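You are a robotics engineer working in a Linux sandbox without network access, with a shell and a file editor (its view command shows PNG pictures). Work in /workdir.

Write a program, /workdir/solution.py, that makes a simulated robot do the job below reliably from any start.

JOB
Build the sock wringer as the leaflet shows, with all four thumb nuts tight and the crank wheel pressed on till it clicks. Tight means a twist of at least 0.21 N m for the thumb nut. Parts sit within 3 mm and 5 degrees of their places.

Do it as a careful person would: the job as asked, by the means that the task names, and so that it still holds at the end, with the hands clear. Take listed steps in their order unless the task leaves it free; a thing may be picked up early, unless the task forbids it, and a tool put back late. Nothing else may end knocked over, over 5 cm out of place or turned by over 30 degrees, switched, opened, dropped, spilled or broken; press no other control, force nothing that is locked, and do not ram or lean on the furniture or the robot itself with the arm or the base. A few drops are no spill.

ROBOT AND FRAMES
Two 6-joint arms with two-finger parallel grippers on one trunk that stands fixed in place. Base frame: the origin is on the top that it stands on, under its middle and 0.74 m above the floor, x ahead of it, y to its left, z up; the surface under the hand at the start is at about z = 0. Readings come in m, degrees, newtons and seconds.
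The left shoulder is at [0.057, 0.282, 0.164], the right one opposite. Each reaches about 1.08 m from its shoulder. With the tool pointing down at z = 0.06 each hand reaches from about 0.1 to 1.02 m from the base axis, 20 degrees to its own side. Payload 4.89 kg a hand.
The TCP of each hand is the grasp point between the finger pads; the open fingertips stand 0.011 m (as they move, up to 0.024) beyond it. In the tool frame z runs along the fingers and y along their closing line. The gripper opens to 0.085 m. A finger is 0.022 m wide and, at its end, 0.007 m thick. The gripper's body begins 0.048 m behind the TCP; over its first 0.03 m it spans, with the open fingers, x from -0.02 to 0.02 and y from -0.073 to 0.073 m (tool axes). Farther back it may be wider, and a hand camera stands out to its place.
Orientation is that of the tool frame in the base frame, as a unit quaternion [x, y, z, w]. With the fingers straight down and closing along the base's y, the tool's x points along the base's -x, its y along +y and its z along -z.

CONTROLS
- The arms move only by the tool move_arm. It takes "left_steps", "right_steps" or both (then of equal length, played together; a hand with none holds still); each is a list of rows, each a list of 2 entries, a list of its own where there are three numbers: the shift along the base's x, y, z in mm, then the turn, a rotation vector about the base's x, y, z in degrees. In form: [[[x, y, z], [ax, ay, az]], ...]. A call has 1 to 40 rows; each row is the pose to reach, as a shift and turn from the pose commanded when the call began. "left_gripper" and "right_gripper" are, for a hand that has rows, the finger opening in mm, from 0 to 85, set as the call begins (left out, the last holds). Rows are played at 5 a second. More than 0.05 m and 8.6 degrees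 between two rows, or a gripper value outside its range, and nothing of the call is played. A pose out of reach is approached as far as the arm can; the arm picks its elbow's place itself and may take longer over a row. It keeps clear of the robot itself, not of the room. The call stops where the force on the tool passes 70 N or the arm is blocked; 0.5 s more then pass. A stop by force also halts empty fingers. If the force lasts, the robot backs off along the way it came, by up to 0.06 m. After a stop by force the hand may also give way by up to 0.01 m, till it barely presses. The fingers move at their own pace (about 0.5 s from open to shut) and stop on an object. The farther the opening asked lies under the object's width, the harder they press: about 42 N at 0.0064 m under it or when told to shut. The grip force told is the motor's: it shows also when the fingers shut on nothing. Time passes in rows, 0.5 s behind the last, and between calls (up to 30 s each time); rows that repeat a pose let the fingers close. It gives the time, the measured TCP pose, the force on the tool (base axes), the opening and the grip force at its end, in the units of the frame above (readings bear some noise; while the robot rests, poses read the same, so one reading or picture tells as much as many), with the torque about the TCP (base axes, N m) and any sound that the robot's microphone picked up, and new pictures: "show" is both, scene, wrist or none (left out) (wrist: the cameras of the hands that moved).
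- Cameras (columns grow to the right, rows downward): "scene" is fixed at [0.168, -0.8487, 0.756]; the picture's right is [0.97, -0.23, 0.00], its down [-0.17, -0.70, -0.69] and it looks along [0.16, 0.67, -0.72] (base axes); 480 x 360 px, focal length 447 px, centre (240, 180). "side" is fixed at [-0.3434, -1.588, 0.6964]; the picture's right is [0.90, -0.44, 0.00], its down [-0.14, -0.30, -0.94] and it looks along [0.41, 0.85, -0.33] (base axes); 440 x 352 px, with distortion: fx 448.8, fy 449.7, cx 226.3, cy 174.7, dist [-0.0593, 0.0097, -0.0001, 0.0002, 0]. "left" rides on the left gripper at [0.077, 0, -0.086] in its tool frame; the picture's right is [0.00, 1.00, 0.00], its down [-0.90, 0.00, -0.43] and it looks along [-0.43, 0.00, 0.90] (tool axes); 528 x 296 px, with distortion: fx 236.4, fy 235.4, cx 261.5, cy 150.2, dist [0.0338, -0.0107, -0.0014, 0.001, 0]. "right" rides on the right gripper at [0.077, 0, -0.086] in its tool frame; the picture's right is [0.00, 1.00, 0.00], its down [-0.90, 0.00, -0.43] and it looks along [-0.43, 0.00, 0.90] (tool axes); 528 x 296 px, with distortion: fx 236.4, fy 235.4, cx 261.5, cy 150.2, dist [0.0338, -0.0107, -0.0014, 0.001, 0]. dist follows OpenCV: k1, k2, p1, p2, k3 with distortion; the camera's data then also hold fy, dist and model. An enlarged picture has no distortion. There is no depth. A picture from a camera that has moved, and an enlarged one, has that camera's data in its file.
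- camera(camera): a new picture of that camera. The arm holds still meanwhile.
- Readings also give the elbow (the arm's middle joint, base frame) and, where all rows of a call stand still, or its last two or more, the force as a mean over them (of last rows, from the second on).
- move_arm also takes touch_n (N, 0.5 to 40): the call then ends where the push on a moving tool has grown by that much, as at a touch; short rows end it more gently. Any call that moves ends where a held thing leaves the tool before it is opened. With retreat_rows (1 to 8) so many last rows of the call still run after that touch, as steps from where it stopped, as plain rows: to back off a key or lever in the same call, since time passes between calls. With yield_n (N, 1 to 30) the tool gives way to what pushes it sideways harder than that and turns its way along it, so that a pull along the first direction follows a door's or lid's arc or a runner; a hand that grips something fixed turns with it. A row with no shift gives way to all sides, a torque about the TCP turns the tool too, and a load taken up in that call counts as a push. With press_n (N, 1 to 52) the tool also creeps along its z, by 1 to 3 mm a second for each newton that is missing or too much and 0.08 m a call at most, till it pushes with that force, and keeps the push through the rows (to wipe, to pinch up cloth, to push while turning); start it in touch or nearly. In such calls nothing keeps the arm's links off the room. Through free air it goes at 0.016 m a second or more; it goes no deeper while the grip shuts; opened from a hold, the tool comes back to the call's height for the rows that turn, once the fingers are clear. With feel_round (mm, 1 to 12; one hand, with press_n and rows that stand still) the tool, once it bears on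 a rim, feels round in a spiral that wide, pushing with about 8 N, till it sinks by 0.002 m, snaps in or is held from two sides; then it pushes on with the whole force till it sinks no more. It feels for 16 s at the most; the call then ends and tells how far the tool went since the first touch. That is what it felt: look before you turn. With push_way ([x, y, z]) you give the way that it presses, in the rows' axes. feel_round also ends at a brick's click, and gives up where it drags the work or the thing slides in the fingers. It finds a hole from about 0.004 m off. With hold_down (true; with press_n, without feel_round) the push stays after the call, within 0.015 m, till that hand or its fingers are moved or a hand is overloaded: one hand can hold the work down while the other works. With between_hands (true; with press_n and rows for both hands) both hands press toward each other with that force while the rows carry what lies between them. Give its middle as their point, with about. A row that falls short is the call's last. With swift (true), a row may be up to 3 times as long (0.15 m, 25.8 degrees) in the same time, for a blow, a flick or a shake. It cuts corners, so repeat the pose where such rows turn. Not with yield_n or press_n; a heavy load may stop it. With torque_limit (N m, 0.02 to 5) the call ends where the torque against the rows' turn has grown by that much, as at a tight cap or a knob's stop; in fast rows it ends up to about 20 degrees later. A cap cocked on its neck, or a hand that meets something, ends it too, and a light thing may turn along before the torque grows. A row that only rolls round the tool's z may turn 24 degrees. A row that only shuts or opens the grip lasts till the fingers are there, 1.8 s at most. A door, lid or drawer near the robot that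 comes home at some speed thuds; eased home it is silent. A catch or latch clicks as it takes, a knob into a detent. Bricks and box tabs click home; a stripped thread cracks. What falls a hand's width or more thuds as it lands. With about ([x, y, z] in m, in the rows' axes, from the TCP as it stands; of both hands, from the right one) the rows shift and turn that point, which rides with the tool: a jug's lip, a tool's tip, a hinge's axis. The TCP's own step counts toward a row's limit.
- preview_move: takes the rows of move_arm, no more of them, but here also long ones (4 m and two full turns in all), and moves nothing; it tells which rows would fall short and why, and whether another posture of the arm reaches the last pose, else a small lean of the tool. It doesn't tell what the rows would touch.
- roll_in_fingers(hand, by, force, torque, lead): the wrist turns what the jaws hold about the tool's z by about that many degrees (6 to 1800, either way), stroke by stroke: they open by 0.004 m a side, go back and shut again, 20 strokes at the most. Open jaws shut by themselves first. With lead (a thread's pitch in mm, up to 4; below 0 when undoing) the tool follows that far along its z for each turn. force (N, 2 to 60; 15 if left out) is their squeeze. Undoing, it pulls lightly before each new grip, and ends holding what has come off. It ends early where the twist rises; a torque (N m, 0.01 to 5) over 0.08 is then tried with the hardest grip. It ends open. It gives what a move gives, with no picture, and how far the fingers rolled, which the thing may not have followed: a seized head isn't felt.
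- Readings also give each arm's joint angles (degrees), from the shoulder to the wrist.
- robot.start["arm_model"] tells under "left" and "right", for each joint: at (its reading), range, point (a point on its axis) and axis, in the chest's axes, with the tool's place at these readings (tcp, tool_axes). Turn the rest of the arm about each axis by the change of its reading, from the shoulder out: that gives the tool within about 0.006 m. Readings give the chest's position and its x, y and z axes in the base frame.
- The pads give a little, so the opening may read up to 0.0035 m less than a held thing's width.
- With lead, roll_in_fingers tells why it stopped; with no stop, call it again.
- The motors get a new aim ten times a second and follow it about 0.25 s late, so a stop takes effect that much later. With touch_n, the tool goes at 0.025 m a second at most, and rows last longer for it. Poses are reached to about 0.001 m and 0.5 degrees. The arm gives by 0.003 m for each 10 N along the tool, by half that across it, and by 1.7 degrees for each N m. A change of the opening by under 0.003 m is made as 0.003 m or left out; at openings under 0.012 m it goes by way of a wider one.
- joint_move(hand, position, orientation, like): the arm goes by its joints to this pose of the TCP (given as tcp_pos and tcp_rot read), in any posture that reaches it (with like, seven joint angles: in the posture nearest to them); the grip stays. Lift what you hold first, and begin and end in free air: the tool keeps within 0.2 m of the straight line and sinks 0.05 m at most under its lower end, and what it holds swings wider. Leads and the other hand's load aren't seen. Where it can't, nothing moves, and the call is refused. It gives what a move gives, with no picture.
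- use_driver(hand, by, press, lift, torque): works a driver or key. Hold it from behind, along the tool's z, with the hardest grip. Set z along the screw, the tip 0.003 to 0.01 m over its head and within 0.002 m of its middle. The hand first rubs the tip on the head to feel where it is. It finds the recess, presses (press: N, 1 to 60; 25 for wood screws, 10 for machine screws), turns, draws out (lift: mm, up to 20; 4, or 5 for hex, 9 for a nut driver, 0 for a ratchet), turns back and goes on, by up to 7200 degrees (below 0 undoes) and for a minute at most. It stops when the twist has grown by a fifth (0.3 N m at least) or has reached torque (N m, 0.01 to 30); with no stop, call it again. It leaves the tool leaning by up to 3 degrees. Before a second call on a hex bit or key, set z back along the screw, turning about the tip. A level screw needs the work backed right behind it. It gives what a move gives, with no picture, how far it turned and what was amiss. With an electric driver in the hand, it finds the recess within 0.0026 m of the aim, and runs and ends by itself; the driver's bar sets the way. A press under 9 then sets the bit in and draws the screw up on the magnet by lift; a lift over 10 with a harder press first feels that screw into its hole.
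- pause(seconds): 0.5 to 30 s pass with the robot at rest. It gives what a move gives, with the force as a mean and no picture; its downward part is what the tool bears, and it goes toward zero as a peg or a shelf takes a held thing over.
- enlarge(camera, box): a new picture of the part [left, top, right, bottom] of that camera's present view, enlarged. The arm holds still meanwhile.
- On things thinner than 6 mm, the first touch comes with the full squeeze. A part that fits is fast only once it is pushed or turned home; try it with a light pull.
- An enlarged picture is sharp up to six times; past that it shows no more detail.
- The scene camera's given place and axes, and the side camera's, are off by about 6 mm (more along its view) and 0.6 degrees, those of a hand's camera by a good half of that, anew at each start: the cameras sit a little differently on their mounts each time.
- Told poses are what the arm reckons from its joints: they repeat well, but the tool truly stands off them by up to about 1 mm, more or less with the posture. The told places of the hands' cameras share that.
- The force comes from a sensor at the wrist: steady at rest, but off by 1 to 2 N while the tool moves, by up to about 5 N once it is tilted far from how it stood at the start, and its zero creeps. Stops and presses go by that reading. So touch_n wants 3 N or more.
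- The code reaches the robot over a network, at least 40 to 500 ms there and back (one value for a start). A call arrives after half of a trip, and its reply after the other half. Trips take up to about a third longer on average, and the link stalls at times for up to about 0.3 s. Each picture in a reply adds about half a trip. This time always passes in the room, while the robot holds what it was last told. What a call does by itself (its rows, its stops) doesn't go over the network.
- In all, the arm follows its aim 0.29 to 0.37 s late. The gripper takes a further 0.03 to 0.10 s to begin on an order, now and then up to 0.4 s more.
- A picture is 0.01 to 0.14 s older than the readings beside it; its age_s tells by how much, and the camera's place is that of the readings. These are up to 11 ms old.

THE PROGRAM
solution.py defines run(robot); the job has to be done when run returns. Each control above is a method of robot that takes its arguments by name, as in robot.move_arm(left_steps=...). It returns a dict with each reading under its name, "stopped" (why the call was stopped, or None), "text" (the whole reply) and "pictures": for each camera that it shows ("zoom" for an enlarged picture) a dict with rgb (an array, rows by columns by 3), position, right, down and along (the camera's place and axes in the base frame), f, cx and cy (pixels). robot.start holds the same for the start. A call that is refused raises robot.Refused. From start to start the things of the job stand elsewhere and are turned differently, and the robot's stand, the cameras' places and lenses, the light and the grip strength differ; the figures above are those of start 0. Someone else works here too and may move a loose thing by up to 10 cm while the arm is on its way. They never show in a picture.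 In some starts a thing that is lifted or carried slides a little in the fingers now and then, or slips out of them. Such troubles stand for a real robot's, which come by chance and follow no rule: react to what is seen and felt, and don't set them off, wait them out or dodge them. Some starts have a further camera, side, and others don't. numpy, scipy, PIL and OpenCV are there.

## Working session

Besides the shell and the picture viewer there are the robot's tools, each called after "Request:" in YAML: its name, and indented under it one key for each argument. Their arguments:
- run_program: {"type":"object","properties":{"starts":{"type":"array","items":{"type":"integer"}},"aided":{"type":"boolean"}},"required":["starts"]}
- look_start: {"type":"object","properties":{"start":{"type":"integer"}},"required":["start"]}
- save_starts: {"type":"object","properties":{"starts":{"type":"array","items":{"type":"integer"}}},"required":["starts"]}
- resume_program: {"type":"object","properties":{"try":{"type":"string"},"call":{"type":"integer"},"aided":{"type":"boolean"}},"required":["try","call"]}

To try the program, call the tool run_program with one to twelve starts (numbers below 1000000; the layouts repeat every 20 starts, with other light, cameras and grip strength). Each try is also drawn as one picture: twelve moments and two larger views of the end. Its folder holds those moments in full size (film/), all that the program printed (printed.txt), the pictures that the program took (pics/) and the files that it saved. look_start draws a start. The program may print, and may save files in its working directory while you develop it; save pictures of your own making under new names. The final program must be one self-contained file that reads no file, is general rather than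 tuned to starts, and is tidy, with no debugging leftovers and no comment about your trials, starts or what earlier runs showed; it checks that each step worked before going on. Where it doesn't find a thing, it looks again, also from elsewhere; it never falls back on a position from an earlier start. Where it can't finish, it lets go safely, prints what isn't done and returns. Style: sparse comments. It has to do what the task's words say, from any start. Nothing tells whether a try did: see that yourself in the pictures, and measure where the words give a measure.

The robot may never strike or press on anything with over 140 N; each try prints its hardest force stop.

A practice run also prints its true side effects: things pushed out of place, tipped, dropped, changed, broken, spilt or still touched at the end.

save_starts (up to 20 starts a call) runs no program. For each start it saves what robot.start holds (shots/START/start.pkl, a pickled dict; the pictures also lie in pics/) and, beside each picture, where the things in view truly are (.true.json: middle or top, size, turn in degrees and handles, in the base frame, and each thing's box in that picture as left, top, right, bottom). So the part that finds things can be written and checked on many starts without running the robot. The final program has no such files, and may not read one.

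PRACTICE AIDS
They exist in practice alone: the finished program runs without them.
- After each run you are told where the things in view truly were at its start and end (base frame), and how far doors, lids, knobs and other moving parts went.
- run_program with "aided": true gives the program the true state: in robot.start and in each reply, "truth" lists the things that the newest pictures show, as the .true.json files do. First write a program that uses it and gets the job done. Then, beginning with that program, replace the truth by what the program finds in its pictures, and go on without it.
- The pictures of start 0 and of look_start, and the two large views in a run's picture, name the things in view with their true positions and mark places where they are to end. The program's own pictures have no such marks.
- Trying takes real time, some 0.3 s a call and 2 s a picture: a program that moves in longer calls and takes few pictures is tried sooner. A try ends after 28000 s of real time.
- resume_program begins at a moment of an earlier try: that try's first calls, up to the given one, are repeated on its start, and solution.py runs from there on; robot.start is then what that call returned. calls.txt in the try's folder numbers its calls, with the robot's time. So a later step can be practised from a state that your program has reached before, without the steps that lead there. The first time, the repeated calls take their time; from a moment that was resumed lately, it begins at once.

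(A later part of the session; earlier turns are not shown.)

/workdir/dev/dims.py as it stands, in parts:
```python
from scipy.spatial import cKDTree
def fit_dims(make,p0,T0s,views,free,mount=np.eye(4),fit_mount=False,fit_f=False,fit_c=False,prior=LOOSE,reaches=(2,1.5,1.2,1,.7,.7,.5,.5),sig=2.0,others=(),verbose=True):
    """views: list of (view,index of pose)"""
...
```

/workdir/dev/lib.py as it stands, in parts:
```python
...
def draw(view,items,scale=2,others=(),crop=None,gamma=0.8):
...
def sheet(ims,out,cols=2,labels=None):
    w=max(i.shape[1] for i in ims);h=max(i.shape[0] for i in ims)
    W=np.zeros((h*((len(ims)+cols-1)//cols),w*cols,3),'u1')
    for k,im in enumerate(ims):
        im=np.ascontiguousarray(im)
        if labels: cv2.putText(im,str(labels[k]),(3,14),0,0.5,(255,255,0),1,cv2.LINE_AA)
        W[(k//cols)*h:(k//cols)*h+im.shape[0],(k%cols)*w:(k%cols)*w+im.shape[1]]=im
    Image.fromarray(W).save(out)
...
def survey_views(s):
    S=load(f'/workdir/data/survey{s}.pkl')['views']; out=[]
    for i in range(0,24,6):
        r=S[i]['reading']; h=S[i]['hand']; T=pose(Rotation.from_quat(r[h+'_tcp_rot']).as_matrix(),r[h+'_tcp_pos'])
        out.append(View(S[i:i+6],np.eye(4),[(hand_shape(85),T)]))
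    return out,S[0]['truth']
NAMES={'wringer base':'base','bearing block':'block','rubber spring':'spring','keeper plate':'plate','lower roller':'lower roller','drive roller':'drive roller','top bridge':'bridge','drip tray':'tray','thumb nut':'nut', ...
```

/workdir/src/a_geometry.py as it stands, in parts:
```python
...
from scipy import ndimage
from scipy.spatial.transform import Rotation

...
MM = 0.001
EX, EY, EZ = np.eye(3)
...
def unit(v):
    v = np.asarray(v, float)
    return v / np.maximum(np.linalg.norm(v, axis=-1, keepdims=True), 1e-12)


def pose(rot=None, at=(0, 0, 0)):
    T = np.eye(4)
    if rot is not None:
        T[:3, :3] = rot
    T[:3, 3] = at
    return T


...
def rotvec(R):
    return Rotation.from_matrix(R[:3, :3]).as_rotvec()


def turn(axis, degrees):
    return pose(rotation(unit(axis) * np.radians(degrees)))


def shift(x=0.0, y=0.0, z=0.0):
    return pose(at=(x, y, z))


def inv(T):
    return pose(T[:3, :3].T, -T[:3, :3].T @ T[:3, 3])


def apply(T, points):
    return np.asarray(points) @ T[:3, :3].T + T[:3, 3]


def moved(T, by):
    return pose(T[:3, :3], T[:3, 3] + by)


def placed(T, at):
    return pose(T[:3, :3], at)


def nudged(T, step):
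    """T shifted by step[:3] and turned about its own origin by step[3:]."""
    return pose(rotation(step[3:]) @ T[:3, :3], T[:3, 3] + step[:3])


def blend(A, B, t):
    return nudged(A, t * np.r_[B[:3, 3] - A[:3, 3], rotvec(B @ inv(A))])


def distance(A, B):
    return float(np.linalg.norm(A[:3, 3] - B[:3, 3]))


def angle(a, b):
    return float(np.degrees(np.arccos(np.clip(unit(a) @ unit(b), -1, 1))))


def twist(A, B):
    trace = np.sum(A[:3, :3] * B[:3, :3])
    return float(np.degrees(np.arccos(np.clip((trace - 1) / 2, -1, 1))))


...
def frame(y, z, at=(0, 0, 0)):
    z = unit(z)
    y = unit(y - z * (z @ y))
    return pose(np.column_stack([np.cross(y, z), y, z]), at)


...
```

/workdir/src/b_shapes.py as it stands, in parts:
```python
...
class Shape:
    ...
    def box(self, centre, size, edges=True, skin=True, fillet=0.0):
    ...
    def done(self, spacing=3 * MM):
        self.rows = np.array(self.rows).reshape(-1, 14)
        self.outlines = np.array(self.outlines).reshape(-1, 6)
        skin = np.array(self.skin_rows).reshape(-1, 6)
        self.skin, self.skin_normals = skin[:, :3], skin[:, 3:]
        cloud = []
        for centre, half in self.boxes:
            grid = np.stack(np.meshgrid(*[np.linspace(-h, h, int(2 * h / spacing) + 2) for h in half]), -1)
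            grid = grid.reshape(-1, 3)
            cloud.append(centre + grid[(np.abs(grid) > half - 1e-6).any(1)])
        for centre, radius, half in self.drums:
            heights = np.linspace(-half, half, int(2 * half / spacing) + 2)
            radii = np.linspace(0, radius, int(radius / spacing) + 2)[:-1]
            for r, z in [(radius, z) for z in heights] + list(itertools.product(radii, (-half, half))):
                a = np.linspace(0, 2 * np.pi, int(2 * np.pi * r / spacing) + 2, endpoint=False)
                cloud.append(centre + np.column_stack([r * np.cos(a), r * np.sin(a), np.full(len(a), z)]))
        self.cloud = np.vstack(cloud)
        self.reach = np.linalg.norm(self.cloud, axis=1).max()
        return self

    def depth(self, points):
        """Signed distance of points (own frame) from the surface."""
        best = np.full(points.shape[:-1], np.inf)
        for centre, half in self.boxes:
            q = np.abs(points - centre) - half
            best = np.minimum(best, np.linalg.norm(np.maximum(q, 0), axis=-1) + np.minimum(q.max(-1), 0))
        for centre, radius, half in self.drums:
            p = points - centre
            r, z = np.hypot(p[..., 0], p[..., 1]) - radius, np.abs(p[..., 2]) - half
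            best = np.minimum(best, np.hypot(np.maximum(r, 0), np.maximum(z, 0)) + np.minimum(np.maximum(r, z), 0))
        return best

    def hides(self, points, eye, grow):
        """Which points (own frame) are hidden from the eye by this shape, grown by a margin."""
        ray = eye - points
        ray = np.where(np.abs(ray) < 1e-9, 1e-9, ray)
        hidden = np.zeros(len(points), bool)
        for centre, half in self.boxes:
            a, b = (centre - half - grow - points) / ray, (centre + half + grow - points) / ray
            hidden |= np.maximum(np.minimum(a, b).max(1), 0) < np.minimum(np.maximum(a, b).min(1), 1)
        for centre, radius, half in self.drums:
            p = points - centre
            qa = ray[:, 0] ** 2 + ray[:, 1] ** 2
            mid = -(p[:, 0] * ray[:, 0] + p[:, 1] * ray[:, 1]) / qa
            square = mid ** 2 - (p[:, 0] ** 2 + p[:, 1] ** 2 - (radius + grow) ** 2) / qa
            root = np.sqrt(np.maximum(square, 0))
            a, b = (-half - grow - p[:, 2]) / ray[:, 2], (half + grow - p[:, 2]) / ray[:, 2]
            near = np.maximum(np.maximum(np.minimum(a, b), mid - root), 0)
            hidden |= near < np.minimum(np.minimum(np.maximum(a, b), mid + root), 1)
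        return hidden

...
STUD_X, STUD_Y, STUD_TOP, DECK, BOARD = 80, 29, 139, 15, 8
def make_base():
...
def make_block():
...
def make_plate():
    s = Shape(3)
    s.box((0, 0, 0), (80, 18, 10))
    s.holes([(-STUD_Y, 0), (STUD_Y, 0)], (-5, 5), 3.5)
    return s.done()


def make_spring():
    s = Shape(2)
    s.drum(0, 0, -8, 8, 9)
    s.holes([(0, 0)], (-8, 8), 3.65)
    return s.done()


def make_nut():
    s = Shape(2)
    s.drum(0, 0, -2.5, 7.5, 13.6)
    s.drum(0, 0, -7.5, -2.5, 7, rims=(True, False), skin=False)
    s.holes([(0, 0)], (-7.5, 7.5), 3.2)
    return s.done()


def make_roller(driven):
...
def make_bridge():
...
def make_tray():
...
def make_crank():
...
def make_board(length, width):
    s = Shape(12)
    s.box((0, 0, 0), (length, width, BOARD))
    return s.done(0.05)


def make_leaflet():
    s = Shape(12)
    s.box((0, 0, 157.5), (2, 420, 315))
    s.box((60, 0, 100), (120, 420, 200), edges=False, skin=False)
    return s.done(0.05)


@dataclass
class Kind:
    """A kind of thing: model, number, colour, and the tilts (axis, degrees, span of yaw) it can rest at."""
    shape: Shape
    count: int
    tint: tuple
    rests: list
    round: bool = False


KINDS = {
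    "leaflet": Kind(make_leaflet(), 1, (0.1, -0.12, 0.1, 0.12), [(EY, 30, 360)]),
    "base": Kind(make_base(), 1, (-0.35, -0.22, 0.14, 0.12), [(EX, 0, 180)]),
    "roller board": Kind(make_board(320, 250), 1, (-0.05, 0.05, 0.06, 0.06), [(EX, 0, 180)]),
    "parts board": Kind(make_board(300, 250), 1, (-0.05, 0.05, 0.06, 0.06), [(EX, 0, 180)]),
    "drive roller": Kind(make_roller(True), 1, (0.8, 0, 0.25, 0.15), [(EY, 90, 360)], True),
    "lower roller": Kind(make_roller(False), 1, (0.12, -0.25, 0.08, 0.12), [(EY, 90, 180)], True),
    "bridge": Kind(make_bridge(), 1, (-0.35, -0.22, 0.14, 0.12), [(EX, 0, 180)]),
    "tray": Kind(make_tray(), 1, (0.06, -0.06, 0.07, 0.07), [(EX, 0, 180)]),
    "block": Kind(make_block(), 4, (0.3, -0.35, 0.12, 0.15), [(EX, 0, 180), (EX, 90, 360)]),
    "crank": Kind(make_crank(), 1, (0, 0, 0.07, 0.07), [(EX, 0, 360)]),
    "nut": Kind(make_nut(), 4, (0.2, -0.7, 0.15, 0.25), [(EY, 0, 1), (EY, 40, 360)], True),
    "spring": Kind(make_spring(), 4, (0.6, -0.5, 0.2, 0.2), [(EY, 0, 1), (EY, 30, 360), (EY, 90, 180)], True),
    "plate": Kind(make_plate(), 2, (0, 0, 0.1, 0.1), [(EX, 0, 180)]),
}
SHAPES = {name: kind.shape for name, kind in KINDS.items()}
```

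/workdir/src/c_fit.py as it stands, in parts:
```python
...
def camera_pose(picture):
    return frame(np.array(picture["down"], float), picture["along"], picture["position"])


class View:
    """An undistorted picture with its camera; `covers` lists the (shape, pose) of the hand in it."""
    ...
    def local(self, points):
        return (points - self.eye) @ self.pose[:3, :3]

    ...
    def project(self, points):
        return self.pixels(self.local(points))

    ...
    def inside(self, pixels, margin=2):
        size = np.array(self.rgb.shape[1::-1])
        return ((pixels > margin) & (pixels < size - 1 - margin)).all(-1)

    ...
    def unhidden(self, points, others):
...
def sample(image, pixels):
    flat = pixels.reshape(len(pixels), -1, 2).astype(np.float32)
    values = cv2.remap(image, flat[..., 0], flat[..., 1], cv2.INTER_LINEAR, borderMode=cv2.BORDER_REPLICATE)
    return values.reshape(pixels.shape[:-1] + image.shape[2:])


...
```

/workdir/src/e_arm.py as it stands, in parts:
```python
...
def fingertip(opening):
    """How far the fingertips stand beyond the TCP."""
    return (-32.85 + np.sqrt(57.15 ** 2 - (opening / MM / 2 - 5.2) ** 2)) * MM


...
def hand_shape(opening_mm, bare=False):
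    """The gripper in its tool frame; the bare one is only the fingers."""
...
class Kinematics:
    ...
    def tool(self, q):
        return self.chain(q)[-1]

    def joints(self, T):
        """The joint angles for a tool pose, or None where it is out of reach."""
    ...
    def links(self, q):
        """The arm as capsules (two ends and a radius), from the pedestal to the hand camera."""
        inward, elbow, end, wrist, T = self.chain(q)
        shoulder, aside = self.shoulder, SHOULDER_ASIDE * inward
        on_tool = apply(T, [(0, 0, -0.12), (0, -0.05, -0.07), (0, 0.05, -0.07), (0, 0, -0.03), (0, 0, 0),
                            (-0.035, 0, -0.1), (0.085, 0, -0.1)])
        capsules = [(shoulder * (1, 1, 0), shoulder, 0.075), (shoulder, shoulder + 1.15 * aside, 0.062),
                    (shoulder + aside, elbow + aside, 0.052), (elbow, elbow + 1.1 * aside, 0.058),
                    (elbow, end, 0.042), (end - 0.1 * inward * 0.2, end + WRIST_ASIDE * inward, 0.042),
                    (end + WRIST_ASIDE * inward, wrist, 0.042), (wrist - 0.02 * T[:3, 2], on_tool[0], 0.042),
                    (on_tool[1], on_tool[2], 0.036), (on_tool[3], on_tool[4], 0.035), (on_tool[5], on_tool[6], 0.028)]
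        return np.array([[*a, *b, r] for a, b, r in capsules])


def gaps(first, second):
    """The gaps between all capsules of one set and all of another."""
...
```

View /workdir/pics/a.png

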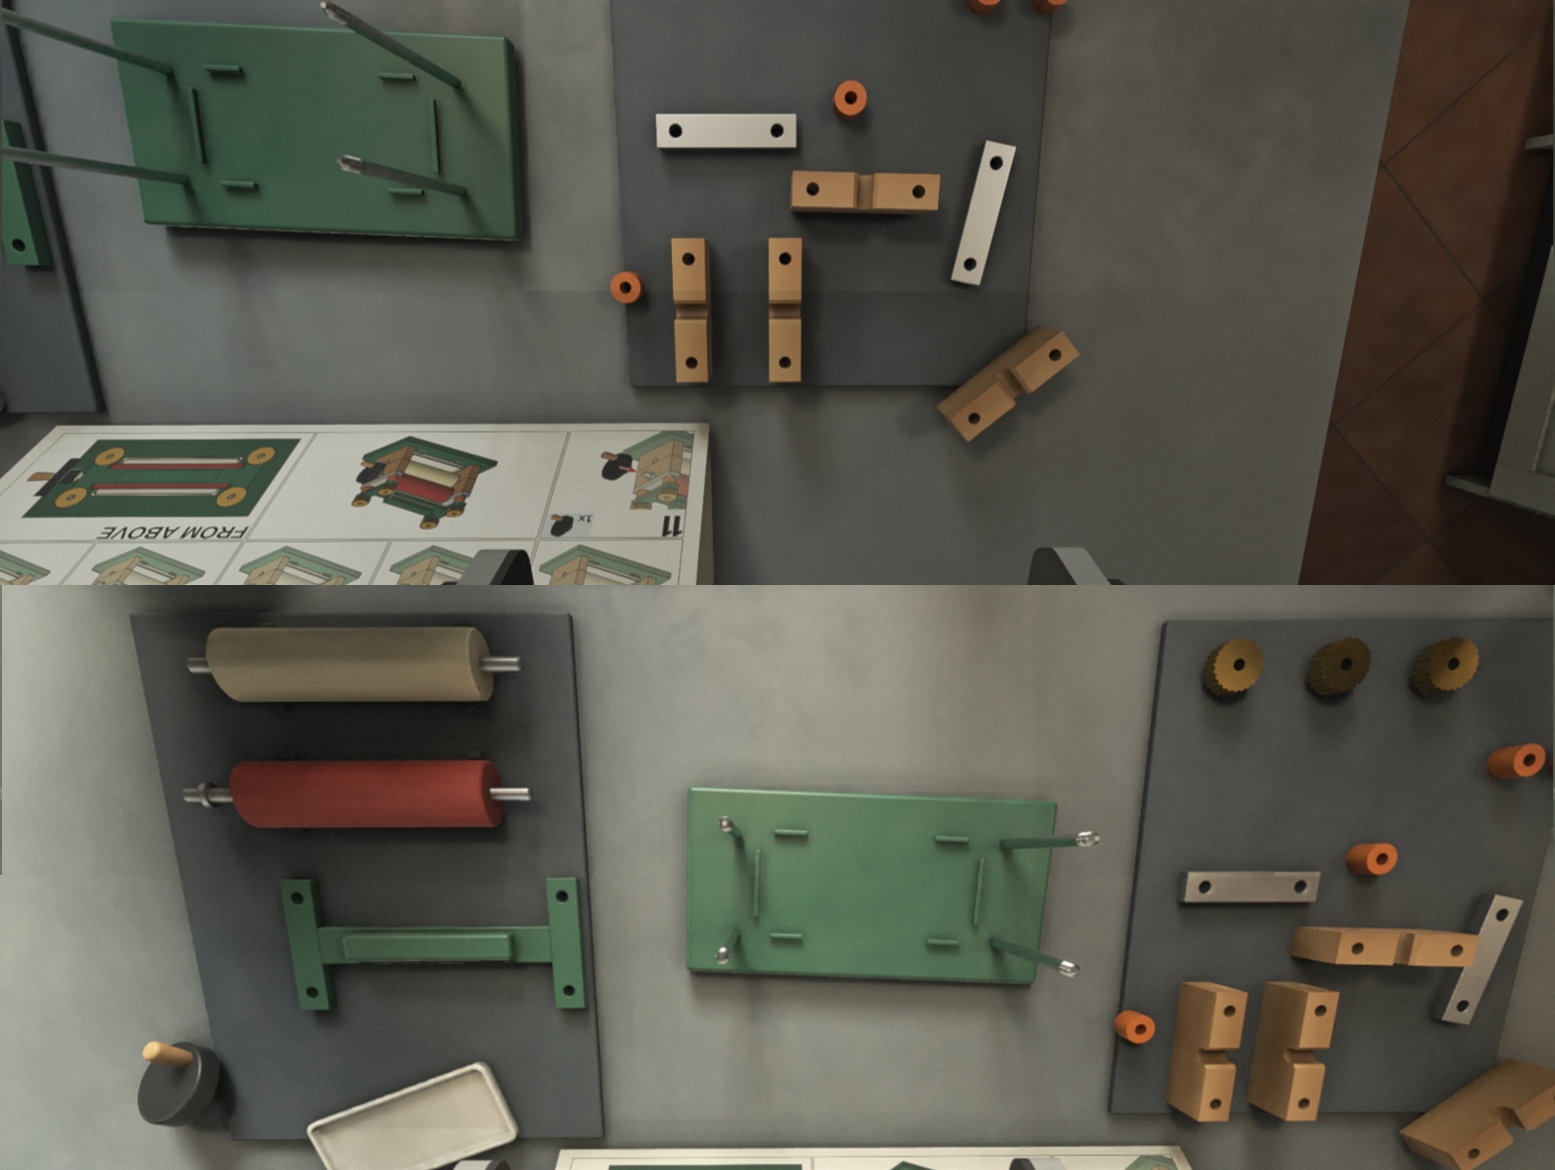

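```bash
cd /workdir; sed -i 's/hand_shape(85),T/hand_shape(85,True),T/' dev/lib.py; python dev/t10.py
```

```text
base          68 [-0.37 -0.35 -0.3  -0.13 -0.09] [-0.21 -0.2  -0.17 -0.13 -0.12] [-0.26 -0.18 -0.01  0.18  0.22]
block         134 [0.14 0.16 0.23 0.28 0.32] [-0.38 -0.36 -0.34 -0.31 -0.28] [0.04 0.16 0.28 0.4  0.48]
spring        158 [0.37 0.43 0.57 0.69 0.78] [-0.65 -0.61 -0.53 -0.4  -0.3 ] [-1.77 -1.36 -0.43  0.17  0.23]
plate         102 [-0.04  0.    0.04  0.07  0.12] [-0.13 -0.07 -0.03  0.03  0.04] [-0.05  0.08  0.42  0.71  0.76]
lower roller  20 [0.07 0.08 0.1  0.12 0.13] [-0.2  -0.2  -0.18 -0.16 -0.16] [-0.54 -0.21  0.34  0.52  0.57]
board         20 [-0.04 -0.04 -0.03 -0.02 -0.01] [0.02 0.02 0.04 0.04 0.06] [-0.45 -0.44 -0.14 -0.03 -0.  ]
drive roller  20 [0.69 0.7  0.73 0.76 0.78] [-0.13 -0.11 -0.09 -0.08 -0.08] [-0.99 -0.72 -0.47 -0.3  -0.26]
bridge        41 [-0.35 -0.33 -0.29 -0.2  -0.17] [-0.22 -0.21 -0.17 -0.14 -0.12] [-0.54 -0.43 -0.14  0.02  0.14]
tray          38 [0.01 0.02 0.04 0.05 0.06] [-0.07 -0.05 -0.03 -0.01 -0.01] [0.25 0.34 0.5  0.66 0.74]
nut           24 [0.06 0.12 0.22 0.27 0.29] [-0.65 -0.63 -0.56 -0.47 -0.26] [-0.74 -0.63  0.21  0.49  0.66]
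```

```bash
cd /workdir; python - <<'E'
s=open('src/b_shapes.py').read()
s=s[:s.index('@dataclass\nclass Kind')]
s+='''@dataclass
class Kind:
    """A kind of thing. Its tint is a middle and a spread (see View.tints); its rests are the
    ways it can lie: axis and degrees of tilt, and the span of headings that look different."""
    shape: Shape
    count: int
    tint: tuple
    rests: list
    round: bool = False


GREEN = ((-0.28, -0.17, -0.3), (0.19, 0.13, 1.5))
SLATE = ((-0.02, 0.03, -0.4), (0.07, 0.07, 0.5))
KINDS = {
    "leaflet": Kind(make_leaflet(), 1, ((0.05, -0.07, 0.6), (0.12, 0.12, 0.55)), [(EY, 30, 360)]),
    "base": Kind(make_base(), 1, GREEN, [(EX, 0, 180)]),
    "drive roller": Kind(make_roller(True), 1, ((0.7, -0.09, -0.5), (0.35, 0.16, 1.5)), [(EY, 90, 360)], True),
    "lower roller": Kind(make_roller(False), 1, ((0.11, -0.2, 0.1), (0.09, 0.11, 1.2)), [(EY, 90, 180)], True),
    "bridge": Kind(make_bridge(), 1, GREEN, [(EX, 0, 180)]),
    "tray": Kind(make_tray(), 1, ((0.04, -0.04, 0.6), (0.09, 0.09, 0.55)), [(EX, 0, 180)]),
    "roller board": Kind(make_board(320, 250), 1, SLATE, [(EX, 0, 180)]),
    "parts board": Kind(make_board(300, 250), 1, SLATE, [(EX, 0, 180)]),
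    "block": Kind(make_block(), 4, ((0.26, -0.35, 0), (0.16, 0.15, 2)), [(EX, 0, 180), (EX, 90, 360)]),
    "crank": Kind(make_crank(), 1, ((0.01, 0, -0.8), (0.09, 0.09, 0.75)), [(EX, 0, 360)]),
    "nut": Kind(make_nut(), 4, ((0.17, -0.6, 0), (0.2, 0.33, 2)), [(EY, 0, 1), (EY, 40, 360)], True),
    "spring": Kind(make_spring(), 4, ((0.6, -0.53, -0.3), (0.27, 0.25, 2)),
                   [(EY, 0, 1), (EY, 30, 360), (EY, 90, 180)], True),
    "plate": Kind(make_plate(), 2, ((0.03, -0.02, 0.3), (0.13, 0.13, 1.2)), [(EX, 0, 180)]),
}
SHAPES = {name: kind.shape for name, kind in KINDS.items()}

'''
s=s.replace('''    s.box((0, 0, 157.5), (2, 420, 315))
    s.box((60, 0, 100), (120, 420, 200), edges=False, skin=False)
    return s.done(0.05)''','''    s.box((0, 0, 0), (2, 420, 315))
    s.done(0.05)
    s.boxes.append((np.array([0.06, 0, -0.06]), np.array([0.06, 0.21, 0.1])))
    return s''')
open('src/b_shapes.py','w').write(s)
E
cat > src/d_find.py <<'E'
# ---------------------------------------------------------------- finding things

def likeness(kind, tints):
    middle, spread = kind.tint
    return np.exp(-0.7 * np.sum(((tints - np.float32(middle)) / np.float32(spread)) ** 2, -1) ** 2)


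def resting(shape, R, x, y, ground):
    return placed(R, (x, y, ground - apply(R, shape.cloud)[:, 2].min()))


def edge_field(view, shrink):
    """Each pixel's edge strength, as a complex number that points at twice the edge's angle."""
    image = cv2.resize(view.rgb, None, fx=shrink, fy=shrink, interpolation=cv2.INTER_AREA)
    image = cv2.GaussianBlur(image.astype(np.float32), (0, 0), 0.8)
    slopes = cv2.Sobel(image, -1, 1, 0) / 4 + 1j * cv2.Sobel(image, -1, 0, 1) / 4
    edges = np.sum(slopes ** 2, -1)
    return (edges / (np.abs(edges) + (4 + 0.09 * image.mean(-1)) ** 2)).astype(np.complex64)


def search(kind, view, region, ground, others):
    """Slides the kind's outline over a region (low and high corner); gives (score, pose) of the peaks."""
    shape, pad = kind.shape, 250
    grain = max(1.4 * MM, shape.reach / 35)
    middle = np.r_[np.mean(region, 0), 0]
    shrink = min(1.0, max(view.eye[2], view.local(middle)[2] * (np.ptp(region, axis=0).max() < 0.3)) / view.f / grain)
    edges = edge_field(view, shrink)
    tints = cv2.resize(view.tints, edges.shape[::-1], interpolation=cv2.INTER_AREA)
    colours = np.pad(likeness(kind, tints), pad)
    edges = np.pad(edges, pad)
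    height, width = edges.shape
    step = np.clip(15 * np.floor(np.degrees(2.6 * grain / shape.reach) / 11), 5, 30)
    rests = [[resting(shape, turn(EZ, yaw) @ turn(axis, tilt), 0, 0, 0) for yaw in np.arange(0, span, step)]
             for axis, tilt, span in kind.rests]
    cell = 44 * grain
    cells = [np.linspace(a, b, int(np.ceil((b - a) / cell)) * 2 + 1)[1::2] for a, b in zip(*region)]
    found = []
    for x, y in itertools.product(*cells):
        spot = np.array([x, y, ground(x, y)])
        top = spot + rests[0][0][:3, 3]
        corners = view.project(top + np.array([(1, 1, 0), (1, -1, 0), (-1, 1, 0), (-1, -1, 0)]) * cell / 2)
        if view.local(top)[2] < 0.05 or angle(view.eye - top, EZ) > 58 or not view.inside(corners, -20).any():
            continue
        low, high = (np.clip(f(corners, 0) * shrink, -30, (width - 2 * pad + 30, height - 2 * pad + 30)).astype(int) + pad
                     for f in (np.min, np.max))
        if ndimage.uniform_filter(colours[low[1]:high[1] + 1, low[0]:high[0] + 1], 5).max() < 0.3:
            continue
        u, v = np.meshgrid(np.arange(low[0], high[0] + 1), np.arange(low[1], high[1] + 1))
        places = (v * width + u).ravel()[:, None]
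        for turns in rests:
            scores = []
            for rest in turns:
                T = moved(rest, spot)
                centre = view.project(T[:3, 3])
                _, pixels, normals, weights = view.edges(shape, T)
                skip = len(pixels) // 70 + 1
                offsets = np.rint((pixels[::skip] - centre) * shrink).astype(int) @ (1, width)
                pattern = weights[::skip] * (normals[::skip] @ (1, -1j)) ** 2 / max(weights[::skip].sum(), 1)
                score = (edges.take(places + offsets, mode="clip") @ pattern.astype(np.complex64)).real
                faces = view.faces(shape, T)
                offsets = np.rint((view.project(faces[::len(faces) // 25 + 1]) - centre) * shrink).astype(int) @ (1, width)
                scores.append(score + 0.6 * colours.take(places + offsets, mode="clip").sum(1) / max(len(offsets), 1))
            best = np.max(scores, 0).reshape(u.shape)
            for i in np.flatnonzero((best == ndimage.maximum_filter(best, 7)) & (best > 0.45)):
                rest = turns[np.argmax(np.array(scores)[:, i])]
                pixel = (np.array([[u.flat[i], v.flat[i]]]) - pad + 0.5) / shrink - 0.5
                at = view.ground(pixel, spot[2] + rest[2, 3])[0]
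                at = view.ground(pixel, ground(*at[:2]) + rest[2, 3])[0]
                if view.unhidden(at[None] + (0, 0, 0.01), others)[0]:
                    found.append((best.flat[i], placed(rest, at)))
    return found


def rate(kind, fitted, views, others):
    """Adds to a fit how much of the thing's faces has the kind's colour."""
    shares = []
    for view in views:
        faces = view.faces(kind.shape, fitted.pose)
        faces = faces[view.inside(view.project(faces))]
        faces = faces[view.unhidden(faces, others)]
        if len(faces):
            shares.append(likeness(kind, sample(view.tints, view.project(faces)[None])[0]))
    fitted.colour = float(np.concatenate(shares).mean()) if shares else 0.0
    return fitted


def showing(views, T, shape):
    return [v for v in views if v.local(T[:3, 3])[2] > 0.03
            and v.inside(v.project(T[:3, 3]), -v.f * shape.reach / v.local(T[:3, 3])[2] * 0.5)]


def refine(kind, T, views, others, thorough=False):
    """The best fit near a rough pose; a thorough one also starts from tilted and turned poses."""
    shape, views = kind.shape, showing(views, T, kind.shape)
    coarse = max(1.0, shape.reach / 0.06)
    reaches = (4 * coarse, 2.5 * coarse, 1.5, 1, 0.6)
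    best = rate(kind, fit(shape, T, views, others, reaches), views, others)
    if thorough:
        steps = [np.r_[0, 0, z, 0, 0, 0] for z in (-0.004, 0.004)]
        lean = np.radians(10 if shape.reach > 0.04 else 20)
        steps += [np.r_[0, 0, 0, s * lean * unit(v)] for s in (-1, 1) for v in (T[:3, 0], T[:3, 1], T[:3, 2])]
        for step in steps:
            other = rate(kind, fit(shape, nudged(T, step), views, others, reaches), views, others)
            best = other if other.score > best.score + 0.01 else best
    return best


def overlap(shape, T, other, U):
    """How deep two things reach into each other."""
    if distance(T, U) > shape.reach + other.reach:
        return 0.0
    if shape.reach > other.reach:
        shape, T, other, U = other, U, shape, T
    points = apply(inv(U) @ T, shape.cloud[::3] * [[0.8], [0.4], [1]][0])
    return max(0.0, -other.depth(points).min())


def detect(name, views, region, ground, others, count):
    """Up to `count` things of a kind in a region, the surest first."""
    kind = KINDS[name]
    hints = sorted((hint for v in views for hint in search(kind, v, region, ground, others)), key=lambda h: -h[0])
    tried, fits = [], []
    for _, T in hints:
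        if len(tried) >= 5 * count + 5:
            break
        near = [U for U in tried if distance(T, U) < 0.5 * kind.shape.reach]
        if len(near) >= 4 or any(angle(T[:3, 2], U[:3, 2]) < 20 and (kind.round or abs(T[:3, 0] @ U[:3, 0]) > 0.95)
                                 and distance(T, U) < 0.006 for U in near):
            continue
        if "board" in name or all(overlap(kind.shape, T, *other) < 0.005 for other in others):
            tried.append(T)
            fits.append(refine(kind, T, views, others))
    chosen = []
    for f in sorted(fits, key=lambda f: -f.score):
        known = [(kind.shape, g.pose) for g in chosen]
        if len(chosen) < count and all(overlap(kind.shape, f.pose, *other) < 0.004 for other in known):
            chosen.append(f)
    return chosen

E
cat > dev/t11.py <<'E'
exec(open('/workdir/dev/lib.py').read())
for s in map(int,sys.argv[1:]):
    vs,truth=survey_views(s); others=[]; boards=[]; items=[]; t0=time.time()
    def ground(x,y): return 0.008*any(S.depth(apply(inv(T),(x,y,0.004)))<0 for S,T in boards)
    line=[]
    for name,kind in KINDS.items():
        t=time.time()
        reg=np.array([(0.0,-0.62),(0.58,0.48)]) if name!='leaflet' else np.array([(0.5,-0.3),(0.7,0.2)])
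        if 'board' in name: reg=np.array([(0.25,-0.55),(0.45,-0.2)]) if name[0]=='r' else np.array([(0.25,0.05),(0.45,0.4)])
        F=detect(name,vs,reg,ground,others,kind.count+1)
        tr=[t for t in truth if NAMES[t['name']]==name]
        txt=name+' %.0fs:'%(time.time()-t)
        for i,f in enumerate(F):
            e=min([np.linalg.norm(np.array(t['centre'])[:2]-f.pose[:2,3]) for t in tr]+[9])*1000
            txt+=' %s%.2f/%.2f%s'%('|' if i==kind.count else '',f.support,f.colour,'(%.0f)'%e if tr and i<kind.count and e>7 and name!='nut' else '')
        line.append(txt)
        for f in F[:kind.count]:
            others.append((kind.shape,f.pose)); items.append((kind.shape,f.pose))
            if 'board' in name: boards.append(others[-1])
    print(s,'; '.join(line),flush=True)
    sheet([cv2.resize(draw(v,items,1,others),None,fx=.75,fy=.75,interpolation=cv2.INTER_AREA) for v in (vs[0],vs[1],vs[2])],f'pics/d{s}.png',1)
E
python dev/t11.py 0 & python dev/t11.py 16; wait
```

```text
16 leaflet 1s: 0.58/0.57; base 2s: 0.39/0.85 |0.30/0.24; drive roller 1s: 0.63/0.95(8) |0.17/0.00; lower roller 1s: 0.57/0.79 |0.50/0.00; bridge 2s: 0.49/0.91 |0.11/0.36; tray 3s: 0.47/0.83(9) |0.23/0.64; roller board 1s: 0.56/0.68 |0.52/0.70; parts board 1s: 0.49/0.77 |0.47/0.76; block 6s: 0.54/0.75(7) 0.52/0.73 0.47/0.77(10) 0.51/0.69 |0.44/0.59; crank 14s: 0.60/0.77 |0.27/0.99; nut 2s: 0.78/0.95 0.52/0.73 0.51/0.66 0.61/0.46 |0.57/0.47; spring 1s: 0.46/0.70 0.51/0.55(11) 0.43/0.60(11) 0.57/0.37(9) |0.44/0.40; plate 9s: 0.55/0.85 0.35/0.97(574) |0.26/0.88
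0 leaflet 1s: 0.73/0.68 |0.51/0.65; base 2s: 0.43/0.87 |0.20/0.26; drive roller 1s: 0.77/0.97(9); lower roller 1s: 0.64/0.86(8) |0.52/0.00; bridge 2s: 0.73/0.95 |0.10/0.35; tray 3s: 0.71/0.79(12) |0.50/0.66; roller board 1s: 0.47/0.69 |0.48/0.66; parts board 1s: 0.51/0.71 |0.40/0.71; block 7s: 0.74/0.98 0.73/0.97 0.69/0.95 0.66/0.97 |0.27/0.49; crank 15s: 0.77/0.81 |0.28/0.95; nut 2s: 0.80/1.00 0.76/0.96 0.77/0.94 0.75/0.94 |0.73/0.94; spring 1s: 0.76/0.92 0.76/0.91 0.72/0.95 0.73/0.94 |0.71/0.83; plate 10s: 0.65/0.95 0.48/0.94 |0.32/0.94
```

```bash
cd /workdir; python - <<'E'
s=open('src/d_find.py').read()
old=s[s.index('def overlap('):s.index('def detect(')]
new='''def overlap(shape, T, other, U):
    """Whether two things would share their room."""
    if distance(T, U) > shape.reach + other.reach:
        return False
    if shape.reach > other.reach:
        shape, T, other, U = other, U, shape, T
    return other.depth(apply(inv(U) @ T, 0.65 * shape.cloud[::3])).min() < 0


'''
s=s.replace(old,new)
s=s.replace('''        if "board" in name or all(overlap(kind.shape, T, *other) < 0.005 for other in others):''','''        if not any(overlap(kind.shape, T, *other) for other in solid):''')
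s=s.replace('''    tried, fits = [], []
''','''    solid = [] if name in BOARDS else [o for o in others if all(o[0] is not SHAPES[b] for b in BOARDS)]
    tried, fits = [], []
''')
s=s.replace('''        known = [(kind.shape, g.pose) for g in chosen]
        if len(chosen) < count and all(overlap(kind.shape, f.pose, *other) < 0.004 for other in known):''','''        known = solid + [(kind.shape, g.pose) for g in chosen]
        if len(chosen) < count and not any(overlap(kind.shape, f.pose, *other) for other in known):''')
open('src/d_find.py','w').write(s)
s=open('src/b_shapes.py').read()
s=s.replace('''SHAPES = {name: kind.shape for name, kind in KINDS.items()}
''','''SHAPES = {name: kind.shape for name, kind in KINDS.items()}
BOARDS = ("roller board", "parts board")
FIXTURES = ("leaflet", "base", *BOARDS)
''')
old=s[s.index('    def depth(self, points):'):s.index('    def hides(')]
new='''    def depth(self, points):
        """Signed distance of points (own frame) from the surface."""
        best = np.full(points.shape[:-1], np.inf)
        x, y, z = np.moveaxis(points, -1, 0)
        for centre, half in self.boxes:
            a, b, c = np.abs(x - centre[0]) - half[0], np.abs(y - centre[1]) - half[1], np.abs(z - centre[2]) - half[2]
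            outside = np.sqrt(np.maximum(a, 0) ** 2 + np.maximum(b, 0) ** 2 + np.maximum(c, 0) ** 2)
            best = np.minimum(best, outside + np.minimum(np.maximum(np.maximum(a, b), c), 0))
        for centre, radius, half in self.drums:
            a, b = np.hypot(x - centre[0], y - centre[1]) - radius, np.abs(z - centre[2]) - half
            best = np.minimum(best, np.hypot(np.maximum(a, 0), np.maximum(b, 0)) + np.minimum(np.maximum(a, b), 0))
        return best

'''
s=s.replace(old,new)
s=s.replace('''        self.reach = np.linalg.norm(self.cloud, axis=1).max()
''','''        self.reach = np.linalg.norm(self.cloud, axis=1).max()
        self.low, self.high = self.cloud.min(0), self.cloud.max(0)
''')
open('src/b_shapes.py','w').write(s)
s=open('src/a_geometry.py').read()
s=s.replace("from scipy.spatial.transform","from scipy.spatial import cKDTree\nfrom scipy.spatial.transform")
s=s.replace('''def twist(A, B):''','''def tilt(T):
    """How far a tool pose is from pointing straight down."""
    return float(np.degrees(np.arccos(np.clip(-T[2, 2], -1, 1))))


def twist(A, B):''')
open('src/a_geometry.py','w').write(s)
s=open('src/e_arm.py').read()
s=s.replace("(end - 0.1 * inward * 0.2, end","(end - 0.02 * inward, end")
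s+='''
POST = np.array([[-0.07, 0, 0.09, 0.06, 0, 0.09, 0.04], [0, 0, 0, 0, 0, 0.07, 0.055], [0, 0, 0.12, -0.17, 0, 0.8, 0.03]])
PARKS = [np.array([swing, -10, 95, 85, 90, 0.0]) for swing in (-40, -5, -75, -110)]


def clear_of_body(links):
    return gaps(links[2:], POST).min() > 0.022 and gaps(links[:3], links[5:]).min() > 0.03


def clear_of_arm(links, other):
    return gaps(links[2:], other).min() > 0.04 and gaps(links[1:2], other[2:]).min() > 0.04


class Blocked(Failure):
    """A move fell short or met something."""


class Arm(Kinematics):
    """Moves one arm and takes its pictures. Both arms share the newest readings."""

    def __init__(self, robot, name, readings):
        super().__init__(robot.start, name)
        self.robot, self.name, self.readings = robot, name, readings
        picture = robot.start["pictures"][name]
        self.camera = inv(self.pose) @ camera_pose(picture)
        self.lens = picture["f"], np.array([picture["cx"], picture["cy"]]), np.array(picture["rgb"].shape[1::-1])
        self.mount = np.eye(4)
        self.held, self.hold, self.other = None, None, None

    def read(self, what):
        return np.array(self.readings[f"{self.name}_{what}"])

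    @property
    def pose(self):
        return pose(Rotation.from_quat(self.read("tcp_rot")).as_matrix(), self.read("tcp_pos"))

    @property
    def angles(self):
        return np.delete(self.read("joint angles"), 2)

    @property
    def opening(self):
        return float(np.clip(self.read("opening"), 0, 0.085))

    def call(self, control, **arguments):
        reply = getattr(self.robot, control)(**arguments)
        self.readings.update(reply)
        return reply

    def rows(self, poses):
        now = self.pose
        return [[list((T[:3, 3] - now[:3, 3]) / MM), list(np.degrees(rotvec(T @ inv(now))))] for T in poses]

    def play(self, poses, opening=None, **options):
        """Plays the poses as rows. Tells whether a touch, or another stop that was asked for, ended them."""
        if opening is not None:
            options[f"{self.name}_gripper"] = float(np.clip(opening / MM, 0, 85))
        while poses:
            now = self.pose
            count = next((i for i, T in enumerate(poses) if i == 40 or twist(T, now) > 150), len(poses))
            reply = self.call("move_arm", **{f"{self.name}_steps": self.rows(poses[:count])}, **options)
            poses = poses[count:]
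            options.pop(f"{self.name}_gripper", None)
            if "out of reach" in reply["text"]:
                raise Blocked("a pose was out of reach")
            if reply["stopped"]:
                if not options:
                    raise Blocked(reply["stopped"])
                return True
        return False

    def follow(self, path, opening=None, speed=1.0):
        """Follows a finely spaced path, easing in and out."""
        path = [self.pose, *path]
        steps = [max(distance(A, B) / 0.045, twist(A, B) / 7.8, 1e-6) for A, B in zip(path, path[1:])]
        marks = np.r_[0, np.cumsum(steps)]
        count = int(np.ceil(marks[-1] / speed)) + 2
        paces = np.minimum(np.minimum(np.arange(1, count + 1), np.arange(count, 0, -1)) / 3, 1)
        places = np.interp(np.cumsum(paces) / paces.sum() * marks[-1], marks, np.arange(len(path)))
        poses = [blend(path[int(p)], path[min(int(p) + 1, len(path) - 1)], p % 1) for p in places]
        self.play(poses + poses[-1:], opening)

    def go(self, T, opening=None, speed=1.0):
        self.follow([T], opening, speed)

    def align(self, T):
        """Goes to a pose close by and takes out what error is left."""
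        for _ in range(3):
            if distance(self.pose, T) < 0.3 * MM and twist(self.pose, T) < 0.2:
                break
            self.go(T)

    def probe(self, T, force, step=2 * MM, **options):
        """Goes straight to a pose in short rows. Tells whether it touched something on the way."""
        now = self.pose
        count = int(distance(now, T) / step) + 1
        return self.play([blend(now, T, (i + 1) / count) for i in range(count)], touch_n=force, **options)

    def grip(self, opening):
        self.play([self.pose] * 3, opening)

    def look(self, points, density):
        """A view of the points with about that many pixels to the millimetre."""
        f, centre, size = self.lens
        local = apply(inv(self.pose @ self.camera @ self.mount), points)
        pixels = centre + f * local[:, :2] / np.maximum(local[:, 2:], 0.02)
        low, high = np.clip(pixels.min(0) - 5, 0, size - 20), np.clip(pixels.max(0) + 5, 20, size)
        tile = size / np.clip(density / MM * np.median(local[:, 2]) / f, 1, 6)
        counts = np.maximum(np.ceil((high - low - 0.25 * tile) / (0.9 * tile)), 1)
        tile = size * np.clip(np.max((high - low) / (0.9 * counts + 0.1) / size), 1 / 6, 1)
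        tiles = []
        for index in itertools.product(*[np.arange(n) - (n - 1) / 2 for n in counts]):
            corner = np.clip((low + high - tile) / 2 + 0.9 * tile * index, 0, size - tile)
            box = [int(round(v)) for v in (*corner, *(corner + tile))]
            tiles.append(self.robot.enlarge(camera=self.name, box=box)["pictures"]["zoom"])
        covers = [(hand_shape(round(self.opening / MM), True), self.pose)]
        return View(tiles, self.mount, covers)

'''
open('src/e_arm.py','w').write(s)
E
cat > src/f_plan.py <<'E'
# ---------------------------------------------------------------- planning

@dataclass(eq=False)
class Thing:
    name: str
    pose: np.ndarray
    seat: np.ndarray = None
    refused: list = field(default_factory=list)

    @property
    def shape(self):
        return SHAPES[self.name]

    @property
    def loose(self):
        return self.seat is None and self.name not in FIXTURES

    def corners(self, margin=0.0):
        box = itertools.product(*zip(self.shape.low - margin, self.shape.high + margin))
        return apply(self.pose, list(box))


class Obstacles:
    """Gaps to the table and to the things on it."""

    def __init__(self, things):
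        slabs = [t for t in things if t.name == "leaflet" or t.name in BOARDS]
        self.slabs = [(t.shape, inv(t.pose), 0.006 * (t.name == "leaflet")) for t in slabs]
        self.cloud = np.vstack([[(0, 0, -1)]] + [apply(t.pose, t.shape.cloud) for t in things if t not in slabs])
        self.tree = cKDTree(self.cloud)

    def gap(self, shape, T, limit=0.02):
        cloud = apply(T, shape.cloud)
        gap = min(limit, cloud[:, 2].min())
        for slab, back, margin in self.slabs:
            if margin or gap + BOARD * MM > cloud[:, 2].min():
                gap = min(gap, slab.depth(apply(back, cloud)).min() - margin)
        near = self.cloud[self.cloud[:, 2] > cloud[:, 2].min() - limit]
        near = apply(inv(T), near)
        near = near[((near > shape.low - limit) & (near < shape.high + limit)).all(1)]
        return min(gap, shape.depth(near).min()) if len(near) else gap

    def clear_of(self, links):
        """Whether the arm, from the elbow to the flange, keeps off everything."""
        links = links[3:8]
        t = np.linspace(0, 1, 7)[:, None, None]
        points = links[:, :3] * (1 - t) + links[:, 3:6] * t
        gap = np.minimum(self.tree.query(points, distance_upper_bound=0.1)[0], points[..., 2])
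        for slab, back, _ in self.slabs:
            gap = np.minimum(gap, slab.depth(apply(back, points)))
        return (gap - links[:, 6]).min() > 0.015


@dataclass(eq=False)
class Grasp:
    """The tool's pose in the part's frame. Only a firm grasp is used to fit the part."""
    pose: np.ndarray
    width: float
    cost: float
    firm: bool


def grasp_family(centre, closing, width, approach, tilts, depths, cost, firm=False):
    """Grasps whose fingertips reach past `centre` by one of the depths (mm), the first preferred."""
    for degrees, (rank, depth), flip in itertools.product(tilts, enumerate(depths), (1, -1)):
        z = turn(closing, degrees)[:3, :3] @ approach
        at = np.array(centre) * MM + z * (depth * MM - fingertip(width * MM))
        yield Grasp(frame(flip * closing, z, at), width * MM, cost + 0.25 * rank, firm)


@functools.cache
def grasps(name):
    around = range(0, 360, 15)
    radial = [turn(EZ, a)[:3, 1] for a in range(0, 180, 15)]
    if name == "block":
        families = [((0, 0, 18.5), EY, 18, -EZ, [0], (20, 13, 10), 0, True), ((0, 0, 0), EX, 80, -EZ, around, (6, 1), 1)]
        families += [((x, 0, 0), closing, width, -np.cross(EX, closing), around, (6, 1), 0.6 + abs(x) / 50)
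                     for x in (0, -22, 22) for closing, width in ((EY, 18), (EZ, 37))]
    elif name == "plate":
        families = [((0, 0, 0), EY, 18, -EZ, (0, 180), (3, 1), 0, True), ((0, 0, 0), EX, 80, -EZ, (0, 180), (3, 1), 0.2, True),
                    ((0, 0, 0), EX, 80, -EZ, around, (2, -2), 1), ((0, 0, 0), EZ, 10, EY, around, (5, 1), 1)]
        families += [((x, 0, 0), EY, 18, -EZ, around, (2.5, -1), 1) for x in (-25, 25)]
    elif name == "spring":
        families = [((0, 0, 0), closing, 18, -EZ, around, (5, 1), 0, True) for closing in radial]
        families += [((0, 0, 0), EZ, 16, EX, around, (5,), 1)]
    elif name == "nut":
        families = [((0, 0, 2.5), closing, 27.6, -EZ, around, (6, 2.5), 0, True) for closing in radial]
    elif name == "crank":
        families = [((0, 0, 0), closing, 54, -EZ, around, (8, 4), 0, True) for closing in radial]
    elif name == "tray":
        families = [((x, 0, 0), EY, 56, -EZ, (0, -15, 15), (3, 1), abs(x) / 40, True) for x in (0, -20, 20, -40, 40)]
    elif name == "bridge":
        families = [((x, 0, 17), EY, 16, -EZ, (0, -15, 15), (10, 7), abs(x) / 30, True) for x in (0, -20, 20)]
    else:
        families = [((0, 0, z), EY, 36, EX, (0, 180), (9, 5), abs(z) / 30, True) for z in (0, -20, 20)]
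    return [grasp for family in families for grasp in grasp_family(*family)]


def levelled(name, T):
    """The same pose, with a round part turned about its axis till its y is level."""
    if not KINDS[name].round:
        return T
    axis = T[:3, 2]
    return frame(np.cross(EZ, axis) if abs(axis[2]) < 0.998 else EY, axis, T[:3, 3])


@functools.cache
def likenesses(name):
    """The turns that leave a part looking the same."""
    spins = [turn(EZ, a) for a in (range(0, 360, 15) if KINDS[name].round else [0] if name == "crank" else (0, 180))]
    flips = (0, 180) if name in ("plate", "spring", "lower roller") else (0,)
    return [spin @ turn(EX, flip) for spin in spins for flip in flips]


@dataclass
class Target:
    """Where a part is put: it comes in along `way`, from `rise` metres before."""
    pose: np.ndarray
    way: np.ndarray
    rise: float
    final: bool = False
    cost: float = 0.0
    lean: float = 50.0


@dataclass
class Move:
    arm: Arm
    grasp: Grasp
    opening: float
    target: Target
    drop: float
    release: float
    cost: float


HOVER = 0.1


def crowding(gap):
    return 0.3 * max(0.0, 4 - gap / MM) ** 1.5 if gap > 0.9 * MM else np.inf


def openings(width):
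    return [(min(85, round(width / MM) + extra), cost) for extra, cost in ((12, 0), (6, 0.5))][:1 + (width < 0.075)]


def remembered(method):
    """Keeps a planner's results; poses count as equal when they are within rounding."""
    @functools.wraps(method)
    def lookup(self, *arguments):
        key = method.__name__, *[(a.round(5) + 0.0).tobytes() if isinstance(a, np.ndarray) else a for a in arguments]
        if key not in self.memory:
            self.memory[key] = method(self, *arguments)
        return self.memory[key]
    return lookup


class Planner:
    """Finds how one part gets to its targets, if need be by way of a free spot and a new grasp."""

    def __init__(self, arms, part, things):
        self.arms, self.part = arms, part
        self.obstacles = Obstacles([t for t in things if t is not part])
        self.memory = {}

    @remembered
    def reach(self, arm, T):
        """The cost of an arm's posture at a tool pose."""
        q = arm.joints(T)
        if q is None or any(a is arm and distance(T, U) < 0.02 and twist(T, U) < 12 for a, U in self.part.refused):
            return np.inf
        links = arm.links(q)
        if not (clear_of_body(links) and self.obstacles.clear_of(links)
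                and any(clear_of_arm(links, arm.other.links(park)) for park in PARKS)):
            return np.inf
        return 0.001 * abs(q[5]) + 0.02 * max(0, abs(q[5]) - 155) + 0.02 * max(0, q[2] - 140) + 0.01 * max(0, q[0] - 55)

    @remembered
    def sweep(self, T, opening, way, length):
        """The hand's least gap as it backs away from a pose against `way`."""
        gap = 1.0
        for back in np.linspace(0, length, int(length / 0.018) + 1 + (length > 0)):
            gap = min(gap, self.obstacles.gap(hand_shape(opening), moved(T, -back * way), 0.005))
            if gap < 0:
                break
        return gap

    @remembered
    def fits_part(self, grasp_pose, opening):
        return hand_shape(opening).depth(apply(inv(grasp_pose), self.part.shape.cloud)).min() > 1.2 * MM

    def picking(self, arm, T, grasp):
        """Cost and opening for taking the part at a tool pose."""
        cost = self.reach(arm, T)
        if cost < np.inf:
            cost += self.reach(arm, T @ shift(z=-HOVER)) + self.reach(arm, moved(T, 0.06 * EZ))
        best = np.inf, 0
        if cost < np.inf:
            for opening, extra in openings(grasp.width):
                if extra + cost < best[0] and self.fits_part(grasp.pose, opening):
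                    gap = self.sweep(T, opening, T[:3, 2], 0.05)
                    if gap > 0:
                        gap = min(gap, self.sweep(T, round(grasp.width / MM), -EZ, 0.03 * (tilt(T) > 5)))
                    best = min(best, (cost + extra + crowding(gap + MM * (gap > 0.9 * MM)), opening))
        return best[0], best[1] * MM

    def putting(self, arm, T, width, target):
        """Cost, height of letting go and opening for putting the part down at a tool pose."""
        best = np.inf, 0, 0
        for drop in (0, 0.004, 0.007, 0.01) if target.final and self.part.name == "plate" else (0,):
            U = moved(T, -drop * target.way)
            cost = 80 * drop + self.reach(arm, U)
            if cost < best[0]:
                cost += self.reach(arm, moved(T, -target.rise * target.way)) + self.reach(arm, U @ shift(z=-HOVER))
            if cost < best[0]:
                gap = self.sweep(U, round(width / MM), target.way, target.rise)
                for opening, extra in openings(width) if gap > 0 else ():
                    least = min(gap, self.sweep(U, opening, U[:3, 2], 0.06))
                    best = min(best, (cost + 0.3 * extra + crowding(least + MM * (least > 0.9 * MM)), drop, opening))
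        return best[0], best[1], best[2] * MM

    def transfer(self, start, targets, onward=None, held=None):
        """The cheapest move from a pose to one of the targets; `held` is an arm and grasp in use."""
        options = [held[1]] if held else [g for g in grasps(self.part.name) if tilt(start @ g.pose) < 56]
        if not options or not targets:
            return None
        heights = np.array([t.pose[2, :3] for t in targets]) @ np.array([g.pose[:3, 2] for g in options]).T
        leans = np.degrees(np.arccos(np.clip(-heights, -1, 1)))
        first = np.array([0 if held else tilt(start @ g.pose) for g in options])
        bounds = ((leans / 45) ** 2 + 0.01 * leans + (first / 45) ** 2 + 0.01 * first
                  + [g.cost for g in options] + np.array([[t.cost] for t in targets]))
        bounds[leans > np.array([[t.lean] for t in targets])] = np.inf
        bounds[np.outer([t.final for t in targets], [not g.firm for g in options])] = np.inf
        best = None
        for index in np.argsort(bounds, axis=None, kind="stable"):
            i, j = np.unravel_index(index, bounds.shape)
            if bounds[i, j] >= (best.cost - 0.15 if best else np.inf):
                break
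            target, grasp = targets[i], options[j]
            for arm in [held[0]] if held else self.arms:
                cost, opening = (0, 0) if held else self.picking(arm, start @ grasp.pose, grasp)
                cost += bounds[i, j] + 0.3 * (arm.side * start[1, 3] < -0.05)
                if cost < (best.cost if best else np.inf):
                    extra, drop, release = self.putting(arm, target.pose @ grasp.pose, grasp.width, target)
                    cost += extra + 0.001 * twist(start, target.pose)
                if cost < (best.cost if best else np.inf) and onward:
                    cost += onward(i)
                if cost < (best.cost if best else np.inf):
                    best = Move(arm, grasp, opening, target, drop, release, cost)
        return best

    def plan(self, start, goals, stagings, depth, held=None):
        """The first move of the cheapest way to a goal with `depth` stops between."""
        if depth == 0:
            return self.transfer(start, goals, held=held)

        def onward(i):
            key = "onward", i, depth
            if key not in self.memory:
                move = self.plan(levelled(self.part.name, stagings[i].pose), goals, stagings, depth - 1)
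                self.memory[key] = 0.3 * move.cost if move else np.inf
            return self.memory[key]
        return self.transfer(start, stagings, onward, held)


def route(arm, goal, obstacles, other):
    """Tool poses of a clear way to the joint angles `goal`, the other arm's links standing as given."""
    hand = hand_shape(round(arm.opening / MM) if arm.held else 85)

    def gap(T):
        return min(obstacles.gap(hand, T), obstacles.gap(arm.held.shape, T @ arm.hold) if arm.held else 1)

    def leg(a, b):
        path = []
        for t in np.linspace(0, 1, int(np.abs((b - a) / (3, 3, 3, 4, 4, 7)).max()) + 2)[1:]:
            q = a + t * (b - a)
            links, T = arm.links(q), arm.tool(q)
            near_start = np.abs(q - start).max() < 8
            if gap(T) < margin or not (near_start or clear_of_body(links) and clear_of_arm(links, other)
                                       and obstacles.clear_of(links)):
                return None
            path.append(T)
        return path

    def raised(q, height):
        T = arm.tool(q)
        up = arm.joints(placed(T, (*T[:2, 3], max(T[2, 3], height))))
        return q if up is None else up

    start = arm.joints(arm.pose)
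    start = arm.angles if start is None else start
    margin = min(0.017, 0.8 * gap(arm.tool(start)), 0.8 * gap(arm.tool(goal)))
    ways = [[]] + [[raised(start, z), raised(goal, z)] for z in (0.19, 0.24, 0.3, 0.38)]
    for z, swing in itertools.product((0, 0.25), (15, 40, -20)):
        over = np.array([swing, -5, 105, 100, 90, (start[5] + goal[5]) / 2])
        ways.append([raised(start, z), over, raised(goal, z)])
    for way in ways:
        stops, path = [start, *way, goal], []
        for a, b in zip(stops, stops[1:]):
            part = leg(a, b)
            if part is None:
                break
            path += part
        else:
            yield path

E
```

```text
(no output)
```

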